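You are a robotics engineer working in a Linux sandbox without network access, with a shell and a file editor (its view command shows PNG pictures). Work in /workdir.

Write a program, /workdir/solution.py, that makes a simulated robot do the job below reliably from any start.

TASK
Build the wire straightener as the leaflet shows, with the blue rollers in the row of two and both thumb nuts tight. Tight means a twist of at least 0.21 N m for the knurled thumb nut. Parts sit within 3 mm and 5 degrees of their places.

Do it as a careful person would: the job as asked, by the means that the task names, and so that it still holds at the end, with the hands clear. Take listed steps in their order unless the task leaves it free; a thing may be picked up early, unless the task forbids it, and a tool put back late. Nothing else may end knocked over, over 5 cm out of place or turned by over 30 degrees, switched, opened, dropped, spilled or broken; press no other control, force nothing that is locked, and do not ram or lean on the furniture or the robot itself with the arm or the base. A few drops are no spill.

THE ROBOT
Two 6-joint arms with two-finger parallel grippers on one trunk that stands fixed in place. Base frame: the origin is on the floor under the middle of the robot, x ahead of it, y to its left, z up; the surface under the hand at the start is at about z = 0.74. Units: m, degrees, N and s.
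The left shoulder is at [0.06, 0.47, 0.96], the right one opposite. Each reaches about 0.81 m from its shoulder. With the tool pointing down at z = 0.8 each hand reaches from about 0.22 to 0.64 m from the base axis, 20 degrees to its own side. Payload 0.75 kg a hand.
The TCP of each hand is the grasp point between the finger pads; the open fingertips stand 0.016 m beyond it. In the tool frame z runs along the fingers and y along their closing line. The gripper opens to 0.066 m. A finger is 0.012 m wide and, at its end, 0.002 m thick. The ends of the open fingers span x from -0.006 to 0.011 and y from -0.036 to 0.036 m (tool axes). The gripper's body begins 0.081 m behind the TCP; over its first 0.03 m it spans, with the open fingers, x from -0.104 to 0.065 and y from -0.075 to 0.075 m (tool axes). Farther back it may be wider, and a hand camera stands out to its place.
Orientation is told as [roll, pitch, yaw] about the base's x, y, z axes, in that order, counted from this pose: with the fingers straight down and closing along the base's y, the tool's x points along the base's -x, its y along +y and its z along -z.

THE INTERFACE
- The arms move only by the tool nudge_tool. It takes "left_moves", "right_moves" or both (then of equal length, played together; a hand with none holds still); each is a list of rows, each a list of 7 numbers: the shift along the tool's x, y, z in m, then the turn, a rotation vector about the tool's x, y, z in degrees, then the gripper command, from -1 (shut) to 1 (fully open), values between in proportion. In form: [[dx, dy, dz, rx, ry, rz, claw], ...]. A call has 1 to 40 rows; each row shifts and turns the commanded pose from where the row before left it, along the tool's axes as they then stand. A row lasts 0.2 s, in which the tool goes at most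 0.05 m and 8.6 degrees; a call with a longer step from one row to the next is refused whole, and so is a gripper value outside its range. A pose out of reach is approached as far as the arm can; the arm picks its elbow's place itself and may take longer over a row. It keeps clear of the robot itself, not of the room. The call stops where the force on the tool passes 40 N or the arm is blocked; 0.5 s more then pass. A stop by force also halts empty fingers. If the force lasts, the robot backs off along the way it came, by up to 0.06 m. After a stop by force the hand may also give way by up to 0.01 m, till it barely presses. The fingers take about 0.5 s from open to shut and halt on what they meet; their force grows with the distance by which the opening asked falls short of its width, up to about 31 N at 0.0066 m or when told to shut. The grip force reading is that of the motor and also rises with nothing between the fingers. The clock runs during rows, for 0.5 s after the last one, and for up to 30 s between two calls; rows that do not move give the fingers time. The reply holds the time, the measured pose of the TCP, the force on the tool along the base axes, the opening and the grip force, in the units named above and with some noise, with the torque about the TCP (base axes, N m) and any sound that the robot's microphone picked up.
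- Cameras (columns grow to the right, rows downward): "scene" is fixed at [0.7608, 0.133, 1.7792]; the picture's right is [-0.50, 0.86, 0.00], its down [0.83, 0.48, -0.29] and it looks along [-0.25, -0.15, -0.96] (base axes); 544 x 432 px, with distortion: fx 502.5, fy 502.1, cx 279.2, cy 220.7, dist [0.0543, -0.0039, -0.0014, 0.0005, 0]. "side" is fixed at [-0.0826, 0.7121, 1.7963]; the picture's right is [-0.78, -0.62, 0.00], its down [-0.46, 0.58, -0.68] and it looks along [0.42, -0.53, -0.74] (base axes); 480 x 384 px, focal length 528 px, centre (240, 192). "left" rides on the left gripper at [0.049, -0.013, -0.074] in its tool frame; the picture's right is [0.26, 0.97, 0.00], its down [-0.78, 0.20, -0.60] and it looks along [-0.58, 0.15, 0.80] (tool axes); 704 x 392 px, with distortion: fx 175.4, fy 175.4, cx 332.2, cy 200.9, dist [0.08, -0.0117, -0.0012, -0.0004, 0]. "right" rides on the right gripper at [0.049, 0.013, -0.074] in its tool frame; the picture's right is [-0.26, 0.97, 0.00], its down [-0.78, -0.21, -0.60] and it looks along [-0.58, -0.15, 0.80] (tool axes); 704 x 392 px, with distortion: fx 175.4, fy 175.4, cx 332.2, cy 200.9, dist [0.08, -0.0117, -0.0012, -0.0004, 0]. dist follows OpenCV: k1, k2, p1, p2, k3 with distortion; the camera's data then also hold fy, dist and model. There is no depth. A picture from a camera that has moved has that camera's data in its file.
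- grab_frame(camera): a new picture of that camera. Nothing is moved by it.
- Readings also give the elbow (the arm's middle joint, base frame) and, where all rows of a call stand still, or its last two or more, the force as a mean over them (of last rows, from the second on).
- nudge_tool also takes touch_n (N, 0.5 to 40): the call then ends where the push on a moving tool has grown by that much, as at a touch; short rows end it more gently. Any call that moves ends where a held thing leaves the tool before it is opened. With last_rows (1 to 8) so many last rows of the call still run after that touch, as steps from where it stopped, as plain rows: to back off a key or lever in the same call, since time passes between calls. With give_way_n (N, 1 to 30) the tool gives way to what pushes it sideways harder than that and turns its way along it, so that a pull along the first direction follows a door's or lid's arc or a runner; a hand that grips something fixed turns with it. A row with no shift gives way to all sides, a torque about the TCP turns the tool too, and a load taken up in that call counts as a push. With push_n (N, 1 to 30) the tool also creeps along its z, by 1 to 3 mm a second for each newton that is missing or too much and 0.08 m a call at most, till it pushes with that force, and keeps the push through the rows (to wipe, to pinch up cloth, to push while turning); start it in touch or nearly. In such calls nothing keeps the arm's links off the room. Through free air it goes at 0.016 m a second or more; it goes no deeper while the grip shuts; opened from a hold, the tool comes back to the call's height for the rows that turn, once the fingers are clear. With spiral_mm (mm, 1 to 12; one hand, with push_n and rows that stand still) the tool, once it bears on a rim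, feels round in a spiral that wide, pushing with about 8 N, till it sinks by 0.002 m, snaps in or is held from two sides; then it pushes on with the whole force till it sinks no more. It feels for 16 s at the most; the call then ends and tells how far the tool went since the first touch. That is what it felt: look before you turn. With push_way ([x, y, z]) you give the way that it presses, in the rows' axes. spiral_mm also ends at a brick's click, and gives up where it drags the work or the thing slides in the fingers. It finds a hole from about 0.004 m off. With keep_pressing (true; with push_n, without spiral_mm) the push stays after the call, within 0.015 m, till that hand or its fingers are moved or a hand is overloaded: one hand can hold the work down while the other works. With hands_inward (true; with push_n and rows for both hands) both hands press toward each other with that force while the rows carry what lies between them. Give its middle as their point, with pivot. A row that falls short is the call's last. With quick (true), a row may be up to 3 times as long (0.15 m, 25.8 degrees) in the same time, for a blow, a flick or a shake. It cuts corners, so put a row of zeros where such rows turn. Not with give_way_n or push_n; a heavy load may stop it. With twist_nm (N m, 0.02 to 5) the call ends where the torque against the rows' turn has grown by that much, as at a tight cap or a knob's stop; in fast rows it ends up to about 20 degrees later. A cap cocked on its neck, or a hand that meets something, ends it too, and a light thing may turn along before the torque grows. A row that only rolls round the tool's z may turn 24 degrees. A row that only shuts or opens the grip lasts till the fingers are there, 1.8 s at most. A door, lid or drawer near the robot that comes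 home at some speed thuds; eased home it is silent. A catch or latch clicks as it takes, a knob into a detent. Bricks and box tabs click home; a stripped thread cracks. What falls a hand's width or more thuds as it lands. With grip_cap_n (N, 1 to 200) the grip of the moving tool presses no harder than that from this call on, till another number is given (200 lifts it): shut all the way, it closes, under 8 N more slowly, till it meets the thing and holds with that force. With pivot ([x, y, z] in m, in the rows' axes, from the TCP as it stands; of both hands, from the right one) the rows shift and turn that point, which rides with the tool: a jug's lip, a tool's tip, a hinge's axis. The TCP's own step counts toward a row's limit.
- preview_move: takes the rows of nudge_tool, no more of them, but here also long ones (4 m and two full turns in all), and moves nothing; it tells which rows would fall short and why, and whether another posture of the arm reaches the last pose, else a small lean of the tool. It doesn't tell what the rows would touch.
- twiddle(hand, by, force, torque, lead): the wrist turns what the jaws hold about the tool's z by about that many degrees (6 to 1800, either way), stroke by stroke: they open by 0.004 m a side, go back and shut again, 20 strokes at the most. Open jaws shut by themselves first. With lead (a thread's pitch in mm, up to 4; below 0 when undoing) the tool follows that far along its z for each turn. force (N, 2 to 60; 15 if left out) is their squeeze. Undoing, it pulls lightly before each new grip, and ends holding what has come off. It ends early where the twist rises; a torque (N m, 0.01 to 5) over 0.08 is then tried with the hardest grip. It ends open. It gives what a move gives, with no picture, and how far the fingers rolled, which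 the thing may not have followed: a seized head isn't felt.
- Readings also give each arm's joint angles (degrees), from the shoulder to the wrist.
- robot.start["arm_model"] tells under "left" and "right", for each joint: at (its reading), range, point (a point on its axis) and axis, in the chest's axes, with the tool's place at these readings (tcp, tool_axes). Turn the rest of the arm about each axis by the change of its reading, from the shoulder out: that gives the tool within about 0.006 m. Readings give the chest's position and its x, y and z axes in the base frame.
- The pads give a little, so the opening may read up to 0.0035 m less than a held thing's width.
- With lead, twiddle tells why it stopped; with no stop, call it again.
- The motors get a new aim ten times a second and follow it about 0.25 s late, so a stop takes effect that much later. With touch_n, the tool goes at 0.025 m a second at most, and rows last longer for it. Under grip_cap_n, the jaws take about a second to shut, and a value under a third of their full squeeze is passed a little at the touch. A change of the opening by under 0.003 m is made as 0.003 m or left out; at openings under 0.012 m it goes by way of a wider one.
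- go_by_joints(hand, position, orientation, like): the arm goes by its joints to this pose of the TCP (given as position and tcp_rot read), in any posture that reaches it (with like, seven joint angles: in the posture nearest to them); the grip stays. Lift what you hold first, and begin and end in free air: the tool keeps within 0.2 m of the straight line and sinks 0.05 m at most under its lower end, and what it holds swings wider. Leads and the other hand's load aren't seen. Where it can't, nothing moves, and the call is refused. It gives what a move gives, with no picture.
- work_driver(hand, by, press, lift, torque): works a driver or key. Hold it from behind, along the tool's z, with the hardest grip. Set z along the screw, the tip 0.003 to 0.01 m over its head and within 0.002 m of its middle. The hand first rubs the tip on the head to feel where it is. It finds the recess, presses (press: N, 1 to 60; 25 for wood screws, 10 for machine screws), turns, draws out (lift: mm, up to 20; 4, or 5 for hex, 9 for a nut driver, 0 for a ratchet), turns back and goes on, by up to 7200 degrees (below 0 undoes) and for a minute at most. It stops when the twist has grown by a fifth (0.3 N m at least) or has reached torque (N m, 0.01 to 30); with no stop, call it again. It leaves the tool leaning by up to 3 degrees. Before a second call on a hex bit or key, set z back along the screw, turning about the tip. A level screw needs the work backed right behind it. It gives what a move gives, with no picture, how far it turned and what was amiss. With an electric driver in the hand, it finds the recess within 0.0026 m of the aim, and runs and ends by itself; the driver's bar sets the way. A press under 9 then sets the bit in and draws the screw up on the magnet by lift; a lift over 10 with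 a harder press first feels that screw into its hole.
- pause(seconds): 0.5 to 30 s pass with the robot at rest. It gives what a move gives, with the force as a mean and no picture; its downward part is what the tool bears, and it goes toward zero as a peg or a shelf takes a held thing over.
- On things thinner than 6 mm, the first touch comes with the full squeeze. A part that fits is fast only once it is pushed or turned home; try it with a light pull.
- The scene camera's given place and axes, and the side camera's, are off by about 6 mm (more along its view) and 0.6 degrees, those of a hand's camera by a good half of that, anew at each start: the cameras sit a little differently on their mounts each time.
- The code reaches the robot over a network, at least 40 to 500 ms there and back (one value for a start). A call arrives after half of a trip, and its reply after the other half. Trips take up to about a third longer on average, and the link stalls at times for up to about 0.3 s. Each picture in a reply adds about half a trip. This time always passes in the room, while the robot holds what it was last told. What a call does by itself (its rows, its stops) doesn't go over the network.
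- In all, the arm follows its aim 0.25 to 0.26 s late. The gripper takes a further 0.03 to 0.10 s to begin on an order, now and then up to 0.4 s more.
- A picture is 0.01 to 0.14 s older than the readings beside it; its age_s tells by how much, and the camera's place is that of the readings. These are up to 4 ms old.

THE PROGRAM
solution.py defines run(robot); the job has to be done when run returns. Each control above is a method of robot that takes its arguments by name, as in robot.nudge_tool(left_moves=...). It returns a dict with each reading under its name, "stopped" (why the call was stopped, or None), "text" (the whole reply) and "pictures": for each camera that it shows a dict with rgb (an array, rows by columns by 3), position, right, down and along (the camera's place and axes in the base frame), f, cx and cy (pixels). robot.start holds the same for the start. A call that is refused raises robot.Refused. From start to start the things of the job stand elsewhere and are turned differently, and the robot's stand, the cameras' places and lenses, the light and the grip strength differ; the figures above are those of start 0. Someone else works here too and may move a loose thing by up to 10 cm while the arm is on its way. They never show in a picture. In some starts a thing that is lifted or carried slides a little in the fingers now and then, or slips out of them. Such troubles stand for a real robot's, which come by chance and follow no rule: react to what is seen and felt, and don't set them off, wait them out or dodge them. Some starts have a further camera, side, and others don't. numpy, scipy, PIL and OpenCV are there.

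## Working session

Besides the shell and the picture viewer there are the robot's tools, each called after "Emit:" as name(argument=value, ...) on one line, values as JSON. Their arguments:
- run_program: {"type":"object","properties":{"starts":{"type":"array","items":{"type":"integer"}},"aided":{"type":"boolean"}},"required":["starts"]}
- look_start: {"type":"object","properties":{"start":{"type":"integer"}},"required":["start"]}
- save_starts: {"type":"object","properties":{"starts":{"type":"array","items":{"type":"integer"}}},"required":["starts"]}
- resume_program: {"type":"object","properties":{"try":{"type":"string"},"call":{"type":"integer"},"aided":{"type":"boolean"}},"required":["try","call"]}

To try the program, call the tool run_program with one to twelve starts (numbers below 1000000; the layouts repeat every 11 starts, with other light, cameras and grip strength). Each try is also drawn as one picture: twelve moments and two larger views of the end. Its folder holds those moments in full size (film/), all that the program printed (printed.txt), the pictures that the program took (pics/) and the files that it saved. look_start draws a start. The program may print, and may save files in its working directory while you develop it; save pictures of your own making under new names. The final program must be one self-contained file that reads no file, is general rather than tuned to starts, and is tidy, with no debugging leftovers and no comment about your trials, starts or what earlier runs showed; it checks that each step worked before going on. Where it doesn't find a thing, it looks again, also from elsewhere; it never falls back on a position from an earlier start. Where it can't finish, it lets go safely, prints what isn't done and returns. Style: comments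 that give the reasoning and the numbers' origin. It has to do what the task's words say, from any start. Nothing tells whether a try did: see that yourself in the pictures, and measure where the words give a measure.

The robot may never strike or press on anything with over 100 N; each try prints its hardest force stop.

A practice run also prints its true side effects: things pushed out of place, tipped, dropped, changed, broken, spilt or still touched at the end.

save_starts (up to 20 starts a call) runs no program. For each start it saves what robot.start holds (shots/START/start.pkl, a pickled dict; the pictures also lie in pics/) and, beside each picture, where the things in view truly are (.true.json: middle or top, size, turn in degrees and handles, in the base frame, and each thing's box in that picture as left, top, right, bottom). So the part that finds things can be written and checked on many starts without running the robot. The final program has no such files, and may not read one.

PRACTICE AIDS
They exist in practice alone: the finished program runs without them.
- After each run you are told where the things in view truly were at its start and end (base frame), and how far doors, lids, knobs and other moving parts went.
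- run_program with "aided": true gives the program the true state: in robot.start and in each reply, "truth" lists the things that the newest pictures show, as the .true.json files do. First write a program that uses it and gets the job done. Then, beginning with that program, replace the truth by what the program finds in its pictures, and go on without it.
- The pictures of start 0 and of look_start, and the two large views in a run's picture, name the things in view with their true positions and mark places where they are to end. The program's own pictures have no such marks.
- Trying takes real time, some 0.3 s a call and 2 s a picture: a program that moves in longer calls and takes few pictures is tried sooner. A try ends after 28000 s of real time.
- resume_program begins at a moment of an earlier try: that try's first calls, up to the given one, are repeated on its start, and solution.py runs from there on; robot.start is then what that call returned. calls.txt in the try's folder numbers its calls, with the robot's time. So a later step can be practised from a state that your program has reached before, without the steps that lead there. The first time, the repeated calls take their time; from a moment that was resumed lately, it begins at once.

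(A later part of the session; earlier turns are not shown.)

```bash
cd /workdir/dev; cat src/e_arm.py src/f_room.py
```

```text
# ============================================================================ moving an arm

# Each joint sticks until its aim is this far ahead; the shoulder also rests a little low.
STICKING = rad([.22, .62, .38, .05, .05, .1])
DROOP = rad([0, .15, 0, 0, 0, 0])


class Miss(Exception):
    """A step failed in a way that a new look around `where`, and a new try, may mend."""

    def __init__(self, why, where):
        super().__init__(why)
        self.where = where


class Arm:
    """One arm, moved along paths of joint angles so that its posture is always the planned one."""

    def __init__(self, robot, side, cal):
        self.robot, self.side, self.cal = robot, side, cal
        self.take(robot.start)
        self.aim = self.q.copy()        # where the rows so far have left the commanded pose
        self.claw = 1.0
        self.held = None                # the part in the fingers, told in the tool frame

    def take(self, reply):
        self.q, self.gap = read_joints(reply, self.side), reply[self.side + '_finger_gap']
        self.stopped, self.text = reply.get('stopped'), reply.get('text', '')

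    @property
    def pose(self):
        return self.cal.tool(self.side, self.q)

    @property
    def load(self):
        return self.held.carried(*self.pose)

    def send(self, rows, **options):
        """Play the rows. Tells whether the commanded pose is where they were to leave it."""
        for k in range(0, len(rows), 40):
            self.take(self.robot.nudge_tool(**{self.side + '_moves': rows[k:k + 40]}, **options))
            cut_short = self.stopped or 'out of reach' in self.text or 'push_n' in options
            if cut_short:
                self.aim = self.q.copy()
            if self.held and self.claw == -1 and (self.gap < 0.005 or 'slip' in (self.stopped or '')):
                lost, self.held = self.load, None
                raise Miss(f'the {lost.kind} left the fingers', lost.p)
            if cut_short:
                return False
        return True

    def play(self, path, touching=False):
        """Lead each joint along the path by its sticking, and take that lead back at the end."""
        aims = []
        for k, q in enumerate(path):
            ahead = path[min(k + 2, len(path) - 1)] - (path[k - 2] if k > 1 else self.q)
            aims.append(q - DROOP + STICKING * np.clip(ahead / rad(0.1), -1, 1))
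        rows, (p0, R0) = [], chain(self.side, self.aim)[:2]
        for self.aim in aims + [aims[-1], path[-1] - DROOP]:
            p, R = chain(self.side, self.aim)[:2]
            shift, twist = R0.T @ (p - p0), turn_of(R0.T @ R)
            count = int(max(norm(shift) / 0.049, norm(twist) / rad(8.5))) + 1
            rows += [np.r_[shift @ turn(twist * k / count) / count, deg(twist) / count, self.claw].tolist()
                     for k in range(count)]
            p0, R0 = p, R
        done = self.send(rows)
        if done and not touching:
            # Learn the lasting part of the error; friction alone stays under a degree.
            error = self.q - path[-1]
            self.aim = self.aim + np.where(abs(error) > rad(1.2), 0.9, 0.3) * error
        return done

    def path_to(self, p, R, step, start=None):
        p0, R0 = start or self.pose
        twist = turn_of(R @ R0.T)
        count = int(max(norm(p - p0) / step, norm(twist) / rad(6))) + 1
        return [self.cal.joints(self.side, p0 + (p - p0) * t, turn(twist * t) @ R0) for t in eased(count)]

    def line(self, p, R, step=0.02, touching=False):
        return self.play(self.path_to(p, R, step), touching)

    def settle(self, p, R, within, tries=3):
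        """Friction scatters each move by about 0.6 mm: repeat it until the pads are near enough."""
        for _ in range(tries):
            now_p, now_R = self.pose
            if norm((now_p + now_R @ PAD - p - R @ PAD) * [1, 1, 0.6]) < within:
                break
            self.line(p, R, 0.004)

    def open_to(self, gap):
        """Set the opening that the next rows ask for."""
        self.claw = float(np.clip(gap / 0.033 - 1, -1, 1))

    def grip(self, gap):
        self.open_to(gap)
        self.send([[0] * 6 + [self.claw]])

    def unload(self):
        """Take the strain out of the soft joints, so that the hand doesn't jump as it lets go."""
        self.play([self.q.copy()], touching=True)

    def let_go(self):
        width, self.held = self.gap, None
        self.unload()
        self.grip(width + 0.008)

    def look(self):
        picture = self.robot.grab_frame(camera=self.side)['pictures'][self.side]
        return View(picture, self.side, self.gap).place(self.cal)


def eased(count):
    """Fractions of a way in about `count` rows, the last of them short."""
    return np.r_[np.arange(1, count) / count, 1 - 0.3 / count, 1] if count > 2 else np.arange(1, count + 1) / count


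# ============================================================================ room for the hand

PAD = np.array([0.003, 0, 0.012])       # the middle of the pads' ends, in the tool frame
PLATFORM = Thing('platform', [-0.015, 0, 0.833])
NEAREST_X = 0.235                       # nearer than this the robot keeps a low hand off its platform


def body_points():
    """The underside and flanks of the gripper's rail, camera and camera mount."""
    blocks = [(-.03, .03, .08, -.081), (.03, .065, .03, -.081), (-.104, -.03, .028, -.081),
              (-.03, .035, .085, -.11), (-.115, .065, .03, -.125), (-.05, .05, .045, -.19)]
    return np.concatenate([lattice(np.linspace(x0, x1, 2 + int((x1 - x0) / 0.014)),
                                   np.linspace(-y, y, 2 + int(y / 0.007)), [z]).reshape(-1, 3) for x0, x1, y, z in blocks])


BODY = body_points()


@lru_cache(None)
def hand_points(gap_mm):
    """Points on the hand, and the margin that each is to keep: none at the tips, 6 mm at the body."""
    points = [BODY]
    for side in (-1, 1):
        corners = finger(gap_mm / 1000, side)
        for a, b, count in zip(corners, corners[1:], (6, 5, 4, 3)):
            rings = a + (b - a) * np.arange(count)[:, None, None] / count
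            points += [(rings[:, :2] * (1 - t) + rings[:, 2:] * t).reshape(-1, 3) for t in np.linspace(0, 1, 4)]
    points = np.concatenate(points)
    return points, np.clip((0.01 - points[:, 2]) * 0.066, 0, 0.006)


def clearances(poses, gap, things, held=None):
    """The hand's least distance from the table and from each thing, over all the tool poses."""
    points, margins = hand_points(round(gap * 1000))
    if held:
        skin = held.world(held.shape.skin[::3])
        points, margins = np.r_[points, skin], np.r_[margins, np.zeros(len(skin))]
    X = np.concatenate([points @ R.T + p for p, R in poses])
    margins = np.tile(margins, len(poses))
    least = [(X[:, 2] - margins).min() - TABLE]
    for thing in things:
        low, high = thing.bounds
        near = ((X > low - 0.02) & (X < high + 0.02)).all(1)
        least.append((thing.distance(X[near]) - margins[near]).min(initial=0.02) if near.any() else 0.02)
    return np.array(least)


def reach_cost(side, p, R, rise=0.07):
    """The cost of the arm's posture at that pose and `rise` above it; inf where it can't be had."""
    if p[0] < NEAREST_X or R[2, 2] > -0.4:
        return np.inf
    q = joints_for(side, p, R)
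    room = min(leeway(q), leeway(joints_for(side, p + rise * EZ, R)))
    return np.inf if room < 2 else max(0, 1 - room / 22) ** 2 + 0.1 * q[3] ** 2 + 0.05 * q[5] ** 2


Stance = namedtuple('Stance', 'cost spin p R', defaults=(np.inf, None, None, None))
ANY_SPIN = rad(np.arange(0, 360, 15))


def stance(side, hold, part, gap, things, spins=None, carrying=False):
    """The best tool pose from which `hold` has the part where it is, coming straight down.

    `spins` are the turns about the part's axis that make no difference.
    """
    options, tips = [], np.concatenate([finger(gap, s)[0] for s in (-1, 1)])
    for spin in spins if spins is not None else [0] if part.kind == 'plate' else ANY_SPIN:
        R = part.R @ rz(spin) @ hold.R.T
        p = part.p - R @ hold.p
        if R[2, 2] < -0.4 and abs(R[2, 1]) < 0.55:
            # Take a low part a little higher rather than put the fingertips into what it lies on.
            lift = 0 if carrying else max(0, max(part.foot, TABLE) + 0.001 - (tips @ R[2] + p[2]).min())
            cost = reach_cost(side, p, R, min(0.07, 0.85 - p[2])) + (lift / 0.004) ** 2 + 6 * R[2, 1] ** 2
            if lift < 0.0035 and cost < np.inf:
                options.append(Stance(cost, spin, p + lift * EZ, R))
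    best = Stance()
    things = [thing for thing in things if norm(thing.p - part.p) < thing.shape.radius + 0.25]
    for option in sorted(options):
        if option.cost > best.cost:
            break
        room = clearances([(option.p + z * EZ, option.R) for z in (0, 0.012, 0.03)], gap, things)
        cost = option.cost + 2 * (np.maximum(1 - room / 0.007, 0) ** 2).sum() if room.min() > 0 else np.inf
        if cost < best.cost:
            best = option._replace(cost=cost)
    return best


# ============================================================================ ways to hold a part

# The diameter where the pads go, how far above the part's middle that is, and its length.
GRIP = {'axle': (0.012, 0.0065, 0.045), 'bush': (0.016, 0.003, 0.02), 'white': (0.036, -0.001, 0.016),
        'blue': (0.036, -0.001, 0.016), 'nut': (0.028, -0.001, 0.015), 'plate': (0.052, 0.0015, None),
        'post': (0.015, 0.012, None)}
# A part let go at up to this tilt falls back on its foot: about half the angle at which it topples.
RIGHTS_ITSELF = {'axle': 2, 'bush': 26, 'white': 40, 'blue': 40, 'nut': 20, 'plate': 2}


def across(kind, slant, along=0.0, spin=0.0):
    """The part between the pads, its axis `slant` degrees off the fingers; above 0 the camera is low."""
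    R = ry(rad(slant)) @ TOOL_DOWN
    height = GRIP[kind][1] + 0.002 * (kind == 'axle' and abs(slant) > 100)      # keep off the collar
    # A nut has to lie on the axis of the wrist that turns it.
    p = PAD * [kind != 'nut', 1, 1] - R[:, 2] * height + R[:, 0] * along
    return Thing(kind, p, R @ rz(spin))


@lru_cache(None)
def holds(kind):
    if kind == 'plate':
        return [across(kind, slant, along, spin) for slant in (0, 12, 24, -12) for along in (0, 0.015, -0.015, 0.03, -0.03)
                for spin in (0, np.pi)]
    slants = (0, 12, 24, 36, 48, 63, 75, 90, 105, 120, 135, -20, -36, -47, -60, -75, -90, -105, -120, -135)
    return [across(kind, slant) for slant in slants] + [Thing(kind, PAD, rx(rad(a))) for a in (90, -90)]


def by_its_ends(hold):
    return abs(hold.R[1, 2]) > 0.7


def width_of(hold):
    return GRIP[hold.kind][2 if by_its_ends(hold) else 0]


def slant_of(hold):
    return deg(np.arctan2(-hold.R[0, 2], -hold.R[2, 2]))


def head_up(hold):
    """A roller has no foot: count that face as its top which is turned to the wrist."""
    return hold.flipped() if hold.kind in SYMMETRIC and hold.R[2, 2] > 0 else hold


def tilt_left(hold):
    """By how many degrees the held part stays off upright when the hand leans as far as the table lets it."""
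    limits = (-47, 63) if hold.kind == 'axle' else (-36, 52)        # the axle is held higher up
    return 90 if by_its_ends(hold) else slant_of(hold) - np.clip(slant_of(hold), *limits)


def stands_up(hold, slack=0):
    return abs(tilt_left(hold)) <= RIGHTS_ITSELF[hold.kind] + slack


def detour_cost(hold):
    """The cost of putting the part down, standing or else lying, to take it anew."""
    if stands_up(hold):
        return 6 + 2 * (tilt_left(hold) / RIGHTS_ITSELF[hold.kind]) ** 2
    return 14 + 2 * by_its_ends(hold) + abs(abs(slant_of(hold)) - 90) / 45 if abs(slant_of(hold)) > 55 or by_its_ends(hold) else np.inf


def squeezed(hold):
    """The hold once the pads have centred the part and turned it to fit between them."""
    axis = hold.R[:, 1 if hold.kind == 'plate' else 2]
    fitting = axis * [0, 1, 0] if hold.kind == 'plate' or by_its_ends(hold) else axis * [1, 0, 1]
    return head_up(hold.at(hold.p * [1, 0, 1], turn_onto(axis, unit(fitting)) @ hold.R))


# ============================================================================ towing the base

# Pulled by a post, the base follows like a trailer. Its friction alone would give a wheelbase of
# 0.14 m; the grip on the post stiffens that to about 0.19 m.
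WHEELBASE = 0.19


def towed(back, ways):
    """The direction from the pulled post to the other one, at each point of each way."""
    rear, backs = ways[:, 0] + WHEELBASE * back, []
    for point in ways.transpose(1, 0, 2):
        backs.append(unit(rear - point))
        rear = point + WHEELBASE * backs[-1]
    return np.stack(backs, 1)


def awkwardness(middle, axis):
    """0 for a base whose posts the right hand reaches upright and whose holes the left one reaches
    at a slight lean; above 1 the one or the other is in doubt."""
    def farthest(side, half):
        return np.maximum(*[norm((middle + s * half * axis - SHOULDER[side])[..., :2], axis=-1) for s in (-1, 1)])

    excess = [(farthest('right', 0.094) - 0.545) / 0.035, (farthest('left', 0.056) - 0.62) / 0.08,
              (0.29 - middle[..., 0] + 0.094 * abs(axis[..., 0])) / 0.03]
    return (np.maximum(excess, 0) ** 2).sum(0)
```

```bash
cd /workdir/dev; cat src/g_job.py
```

```text
# ============================================================================ the job

COUNT = {'blue': 2, 'bush': 5, 'nut': 2, 'white': 3, 'axle': 5}     # the easiest to tell apart come first
NAME = {'axle': 'axle', 'bush': 'bush', 'white': 'white roller', 'blue': 'blue roller', 'plate': 'top plate', 'nut': 'thumb nut'}
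CRUISE = 0.815                          # the lowest point of hand and load in travel: over the posts and nuts


class Trouble(Exception):
    """A step can't be done."""


class Workplace:
    """The two arms and what is known of the table."""

    def __init__(self, robot):
        self.robot, self.cal = robot, Calibration()
        self.arms = {side: Arm(robot, side, self.cal) for side in SIGN}
        self.fixtures = [PLATFORM]      # things to keep off
        self.loose = []                 # parts on the table and trays
        self.fitted = []                # parts on the base, told in its frame
        self.false_finds = {kind: [] for kind in COUNT}

    @property
    def base(self):
        return self.cal.mark('base')

    @property
    def posts(self):
        return [Thing('post', p) for p in self.base.world(POSTS)]

    @property
    def trays(self):
        return [self.cal.mark(side) for side in SIGN]

    @property
    def built(self):
        base = self.base
        return [part.carried(base.p, base.R) for part in self.fitted]

    def things(self, but=None):
        return [thing for thing in self.fixtures + self.trays + [self.base] + self.built + self.loose if thing is not but]

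    def hiding(self, p, but=None):
        """The things near p that may hide something there."""
        return [thing for thing in self.things(but) if thing.kind != 'platform' and thing.distance(p) < 0.06]

    # ------------------------------------------------------------------------ travel

    def cruising(self, arm, q):
        """The joint angles q, raised if need be to the cruising height."""
        p, R = self.cal.tool(arm.side, q)
        low = TABLE + clearances([(p, R)], arm.gap, [], arm.held)[0]
        return q if low >= CRUISE else self.cal.joints(arm.side, p + (CRUISE - low) * EZ, R)

    def travel(self, arm, p, R):
        """Straight up, across by the joints, and straight down to the pose."""
        for other in self.arms.values():
            if other is not arm:
                self.park(other)
        self.go(arm, self.cal.joints(arm.side, p, R))

    def park(self, arm):
        q = joints_for(arm.side, np.array([0.28, -0.47 * SIGN[arm.side], 0.99]), tool_axes(0, 0))
        if abs(arm.q - q).max() > 0.2:
            self.go(arm, q)

    def go(self, arm, goal):
        for _ in range(3):
            arm.play(self.route(arm, goal))
            if abs(arm.q - goal).max() < rad(2.5):
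                return
        raise Miss('the arm did not get there', self.cal.tool(arm.side, goal)[0])

    def route(self, arm, goal):
        def leg(a, b, step):
            poses = [chain(arm.side, a + (b - a) * t)[:2] for t in np.linspace(0, 1, 7)]
            rows = max(max(norm(p1 - p0) / step, norm(turn_of(R0.T @ R1)) / rad(7.5))
                       for (p0, R0), (p1, R1) in zip(poses, poses[1:]))
            return [a + (b - a) * t for t in eased(int(6 * rows) + 1)] if rows > 0.01 else []

        def vertical(a, b):
            (p0, R), (p1, _) = self.cal.tool(arm.side, a), self.cal.tool(arm.side, b)
            count = int(norm(p1 - p0) / 0.02 + 0.9)
            return [self.cal.joints(arm.side, p0 + (p1 - p0) * t, R) for t in eased(count)]

        start, end = self.cruising(arm, arm.q), self.cruising(arm, goal)
        middle, routes = (start + end) / 2, []
        # The way across bulges outward; where that meets something, draw the arm in and up on the way.
        for drawn_in in rad([0, 8, 16, 28]):
            bend = drawn_in * np.array([0, -1, 0.6, 0, 0.4, 0])
            across = leg(start, middle + bend, 0.042) + leg(middle + bend, end, 0.042) if drawn_in else leg(start, end, 0.042)
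            across = [self.cruising(arm, q) for q in across]
            poses = [self.cal.tool(arm.side, q) for q in across[1:-2]]
            room = clearances(poses, arm.gap, self.fixtures, arm.held).min() if poses else 1
            routes.append((room, across))
            if room > 0.012:
                break
        across = max(routes, key=lambda route: route[0])[1]
        return vertical(arm.q, start) + across + vertical(end, goal) or [goal]

    # ------------------------------------------------------------------------ looking

    def viewpoint(self, side, target, distance, way=0, lean=0, roll=0):
        """A free tool pose whose camera has the target ahead along the fingers, nearest to the angles asked."""
        options = []
        for more_lean, more_way in lattice([0, 8, 16, 24, 32, 40, -10], [0, -20, 20, -45, 45]).reshape(-1, 2):
            R = tool_axes(bearing(side, target) + rad(way + more_way), rad(lean + more_lean), rad(roll))
            p = target - R @ (MOUNT[side][0] + distance * EZ)
            options.append((reach_cost(side, p, R, 0) + (more_lean / 25) ** 2 + (more_way / 50) ** 2, p, R))
        for cost, p, R in sorted(options, key=lambda option: option[0]):
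            if cost < np.inf and clearances([(p, R)], 0.066, self.things(), self.arms[side].held).min() > 0.015:
                return p, R
        return None

    def look_at(self, arm, target, distance, *angles):
        for farther in (0, 0.03, 0.07):
            pose = self.viewpoint(arm.side, target, distance + farther, *angles)
            if pose:
                self.travel(arm, *pose)
                return arm.look()
        return None

    def sight(self, view, name, either_way=False):
        """Fit a landmark in the view and learn from it. Gives it as this view has it, or None."""
        held, fits = self.arms[view.side].held, []
        J, prior = self.cal.sighting(view.place(self.cal), name)
        for _ in range(1 + either_way):
            self.cal.half_turn(name, either_way)
            mark = self.cal.mark(name)
            others = self.loose + self.built + ([held.carried(*view.tool)] if held else [])
            fits.append((*locate(mark, [view], prior, [thing for thing in others if mark.distance(thing.p) < 0.08]), mark))
        x, posterior, met, shown, mark = max(fits, key=lambda fit: fit[2])
        self.cal.half_turn(name, mark is not fits[-1][-1])
        self.note('sight', name, met, shown, x @ np.linalg.solve(prior, x), x[:3] * 1e3)
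        if met < 25 or met < 0.35 * shown or x @ np.linalg.solve(prior, x) > 40:
            return None
        seen = mark.nudged(x).inside(view.p, view.R)
        self.cal.update(J, prior, x, posterior)
        view.place(self.cal)
        return seen.carried(view.p, view.R)

    def note(self, *words):
        pass

    # ------------------------------------------------------------------------ surveying

    def overhead_views(self):
        """Sets of views of the whole table: by each fixed camera with the arms out of its way, then by the hands."""
        for arm in self.arms.values():
            self.park(arm)
        for camera in ('scene', 'side'):
            if camera in self.robot.start['pictures']:
                yield [View(self.robot.grab_frame(camera=camera)['pictures'][camera])]
        yield [view for arm in self.arms.values() for view in self.sweep(arm, 0.26)]

    def overview(self):
        """Find the large things. Where one is there, its finder scores 0.7 to 0.9."""
        for views in self.overhead_views():
            leaflet = find_leaflet(views)
            trays = [find_tray(views, side, [leaflet]) for side in SIGN]
            base, plate = find_base(views, trays, [leaflet]), find_plate(views, [leaflet])
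            self.note('overview', *[thing.score for thing in (leaflet, base, plate, *trays)])
            if all(thing.score > 0.5 for thing in (leaflet, base, plate, *trays)):
                self.fixtures, self.loose = [PLATFORM, leaflet] + find_cloth(views, [leaflet]), [plate]
                for name, mark in zip(self.cal.MARKS, [base] + trays):
                    self.cal.set_mark(name, mark, 0.012, 2)
                return
        raise Trouble('the base, the plate, the trays and the leaflet were not all found')

    def survey(self):
        """Calibrate both hands on the base, and find all the parts from close by."""
        for _ in range(3):
            self.overview()
            rough = self.base
            if len(self.calibrate(self.arms['right'])) > 2:
                break
        else:
            raise Trouble('the hand camera did not find the base')
        # A fixed camera's error is much the same for all that it showed.
        shift = np.r_[self.base.p - rough.p, 0, 0, 0]
        self.fixtures[1:] = [thing.nudged(shift) for thing in self.fixtures[1:]]
        for side in SIGN:
            self.cal.set_mark(side, self.cal.mark(side).nudged(shift), 0.005, 1.5)
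        self.measure_plate(self.loose.pop().nudged(shift))
        views = {'right': self.sweep(self.arms['right'])}
        views['left'] = self.calibrate(self.arms['left']) + self.sweep(self.arms['left'])
        self.review(views)

    def review(self, views):
        leaflet = find_leaflet([view.place(self.cal) for side in SIGN for view in views[side]])
        if leaflet.score > 0.6:
            self.fixtures = [PLATFORM, leaflet] + (find_cloth(views['right'], [leaflet]) or self.fixtures[2:])
        for side in SIGN:
            self.recognise(views[side], TOP[..., 1] * SIGN[side] < 0.03, COUNT)

    def find_base_again(self):
        """Find the base from overhead, by the red plate once that is on it, and then from close by."""
        covered = any(part.kind == 'plate' for part in self.fitted)
        for views in self.overhead_views():
            hiding = self.fixtures[1:2]
            rough = find_plate(views, hiding, DECK + 0.03) if covered else find_base(views, self.trays, hiding)
            self.note('base', rough.score, rough.p * 1e3, deg(azimuth(rough.R[:, 0])))
            if rough.score > 0.3:
                self.cal.set_mark('base', rough, 0.012, 2)
                if len(self.calibrate(self.nearest_arm(rough.p))) > 2:
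                    return
        raise Trouble('the base was not found')

    def measure_plate(self, rough):
        """Add the plate to the loose parts if two close views bear it out."""
        views = self.look_from(self.nearest_arm(rough.p), rough.p, 0.18, (0, 20, 0), (30, 35, 40))
        for first in (spread(0.008, 0.001, 0.3, 2), spread(0.012, 0.012, 4, 3)) if views else ():
            plate = rough
            for prior in (first, spread(0.002, 0.001, 0.3, 1)):
                plate = right_way_round(plate.nudged(locate(plate, views, prior)[0]), views)
            plate.score, plate.sure = sum(quality(plate, views)), True
            self.note('plate', plate.p * 1e3, deg(plate.tilt), plate.score)
            if plate.score > 1.5:
                self.loose.append(plate)
                return

    def nearest_arm(self, p):
        return self.arms['left' if p[1] > -0.02 else 'right']

    def look_from(self, arm, target, distance, *angles):
        views = [self.look_at(arm, target, distance, *each) for each in angles]
        return [view for view in views if view]

    def calibrate(self, arm):
        """Views of the base from well different angles tell the joints' errors apart."""
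        views = []
        for angles in ((0, 15, 0), (25, 25, 60), (-30, 30, 50), (-25, 15, -55), (30, 35, -50)):
            view = self.look_at(arm, self.base.p, 0.2, *angles)
            if view and self.sight(view, 'base', either_way=not views):
                views.append(view)
        return views

    def sweep(self, arm, distance=0.21, shift=0.0):
        """Pictures of the arm's half of the table, each place from three or four sides."""
        views, s = [], -SIGN[arm.side]
        for k, y in enumerate((0.03, 0.17, 0.31, 0.45)):
            for x in (0.36, 0.5, 0.64)[::1 if k % 2 else -1]:
                target = np.array([x - shift, s * (y - shift) - 0.02, TABLE])
                view = self.look_at(arm, target, distance)
                if view:
                    views.append(view)
                    if self.cal.mark(arm.side).distance(target) < 0.08:
                        self.sight(view, arm.side)
        return views

    def levels(self, kind, p, margin=0.015):
        """The heights on which a part near p may stand; an axle also in a tray's or the base's hole."""
        inner = max(min(np.array(thing.shape.boxes[0][:2]) - abs(thing.own(p)[:2])) for thing in self.trays + [self.base])
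        return [level for level, may in ((TABLE, inner < margin), (DECK, inner > -margin),
                                         (DECK - 0.012, kind == 'axle' and inner > 0.005)) if may]

    def misfit(self, part):
        """By how much, beyond 2.5 mm, the part would hover, lean on nothing or be sunk into something."""
        hover = min(abs(part.foot - level) for level in self.levels(part.kind, part.p, 0.003 if part.upright else 0.02))
        if part.kind == 'axle' and part.upright:
            return max(hover - 0.0025, 0)
        solids = self.trays + [self.base, self.fixtures[1]]
        sunk = max(overlap(part, thing) for thing in solids)
        tilt = deg(part.tilt) if part.kind not in SYMMETRIC else 90 - abs(90 - deg(part.tilt))
        if min(abs(tilt - resting) for resting in RESTING[part.kind]) > 12:
            sunk = max(sunk, min(0.008, *[-overlap(part, thing) for thing in solids + self.loose + self.built]))
        return max(max(hover, sunk) - 0.0025, 0)

    def recognise(self, views, region, kinds):
        """Add the parts that the views show in that region of TOP to the loose ones."""
        leaflet = self.fixtures[1]
        ahead = (TOP - leaflet.p) @ unit(leaflet.R[:, 0] * [1, 1, 0])
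        region = region & (abs(TOP[..., 1]) < 0.57) & ((ahead < -0.006) | (abs(leaflet.own(TOP)[..., 1]) > 0.215))
        for cloth in self.fixtures[2:]:
            region[cloth.near(TOP + 0.745 * EZ, 0.001)] = False
        for view in views:
            view.place(self.cal).blanks = self.fixtures[1:] + self.posts
        for kind in kinds:
            # The base has the colour of axles and white rollers.
            ground = region & ~self.base.near(TOP + DECK * EZ, 0.003) if kind in ('axle', 'white') else region
            for seed in seeds(kind, views, ground)[:2 * COUNT[kind] + 3]:
                self.consider(kind, seed, views)
            # No more of a kind can be loose than are left to fit: the weakest finds are the false ones.
            found = sorted((part for part in self.loose if part.kind == kind), key=lambda part: -part.score)
            spare = found[self.left_to_fit(kind):]
            self.loose = [part for part in self.loose if part not in spare]

    def consider(self, kind, seed, views):
        taken = [part for part in self.loose + self.built if part.score > 1.1 or part.kind in (kind, 'plate')]
        if any(part.distance(seed + z * EZ) < 0.004 for part in taken for z in (0.748, 0.766)):
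            return
        others = [thing for thing in self.hiding(seed + DECK * EZ) if thing not in self.loose or thing.score > 1.1]
        near = best_views(seed + DECK * EZ, views, others)
        if not near:
            return
        part = identify(kind, seed, near, self.levels(kind, seed), self.misfit, others)
        part.score -= 0.2 * any(norm(part.p - p) < 0.015 for p in self.false_finds[kind])
        rivals = [other for other in self.loose if other.kind != 'plate' and overlap(part, other) > 0.004]
        good = part.score > 0.7 and all(part.score > other.score for other in rivals)
        if self.misfit(part) == 0:
            part = part.resting_on(min(self.levels(kind, part.p, 0.02), key=lambda level: abs(level - part.foot))).scored(part.score)
        part.sure = part.upright and part.score > 1.1
        self.note('part', kind, good, part.p * 1e3, deg(part.tilt), part.score)
        if good:
            self.loose = [other for other in self.loose if other not in rivals] + [part]

    def left_to_fit(self, kind):
        return COUNT[kind] - sum(part.kind == kind for part in self.fitted)

    def lacking(self):
        return [kind for kind in COUNT if sum(part.kind == kind for part in self.loose) < self.left_to_fit(kind)]

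    def seen_again(self, part, views):
        """The part as the views have it, near where it was, with its score."""
        others = self.hiding(part.p, but=part)
        for view in views:
            view.blanks = self.fixtures[1:]
        if part.kind == 'plate':
            prior = spread(0.003, 0.0015, 0.5, 1.5)
        else:
            prior = spread(0.004, 0.0007, 0.3, 0.3) if part.upright else spread(0.004, 0.001, 3, 7)
        seen = part.nudged(locate(part, views, prior, others)[0])
        seen.score, seen.sure = sum(quality(seen, views, others)), part.sure
        self.note('again', part.kind, seen.p * 1e3, (seen.p - part.p) * 1e3, deg(seen.tilt), *quality(seen, views, others))
        return seen

    def look_around(self, p, radius):
        """Bring what is known within `radius` of p up to date, from several sides."""
        arm, p = self.nearest_arm(p), np.r_[p[:2], 0.752]
        arm.open_to(0.066)
        if radius < 0.05:
            views = self.look_from(arm, p, 0.14, (-35, 30, -40), (0, 8, 0), (35, 30, 40))
        else:
            spots = [p] + list(p + 0.6 * radius * heading(np.arange(6) * np.pi / 3))
            views = [view for spot in spots for view in self.look_from(arm, np.r_[max(spot[0], 0.26), spot[1:]], 0.18, ())]
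        for part in [part for part in self.loose if norm((part.p - p)[:2]) < radius]:
            near = best_views(part.p, views, self.hiding(part.p, but=part))
            if near and self.seen_again(part, near).score < 0.85:
                self.loose.remove(part)
        known = list(self.loose)
        if views:
            self.recognise(views, norm((TOP - p)[..., :2], axis=2) < radius, self.lacking())
        for part in self.loose:
            part.sure |= part not in known and (radius < 0.05 or part.score > 1.2)

    def search(self, kind):
        """Go over the whole table for parts of that kind, from other places each time."""
        if kind == 'plate':
            for views in self.overhead_views():
                self.measure_plate(find_plate(views, self.fixtures[1:2]))
                if any(part.kind == kind for part in self.loose):
                    return
        for distance, shift in ((0.2, 0.07), (0.17, 0.035), (0.24, 0.1)) if kind != 'plate' else ():
            for side in list(SIGN)[::1 if kind in ('axle', 'bush') else -1]:
                self.arms[side].open_to(0.066)
                self.recognise(self.sweep(self.arms[side], distance, shift), TOP[..., 1] * SIGN[side] < 0.06, self.lacking())
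                if any(part.kind == kind for part in self.loose):
                    return
        raise Trouble(f'no further {NAME[kind]} was found')
```

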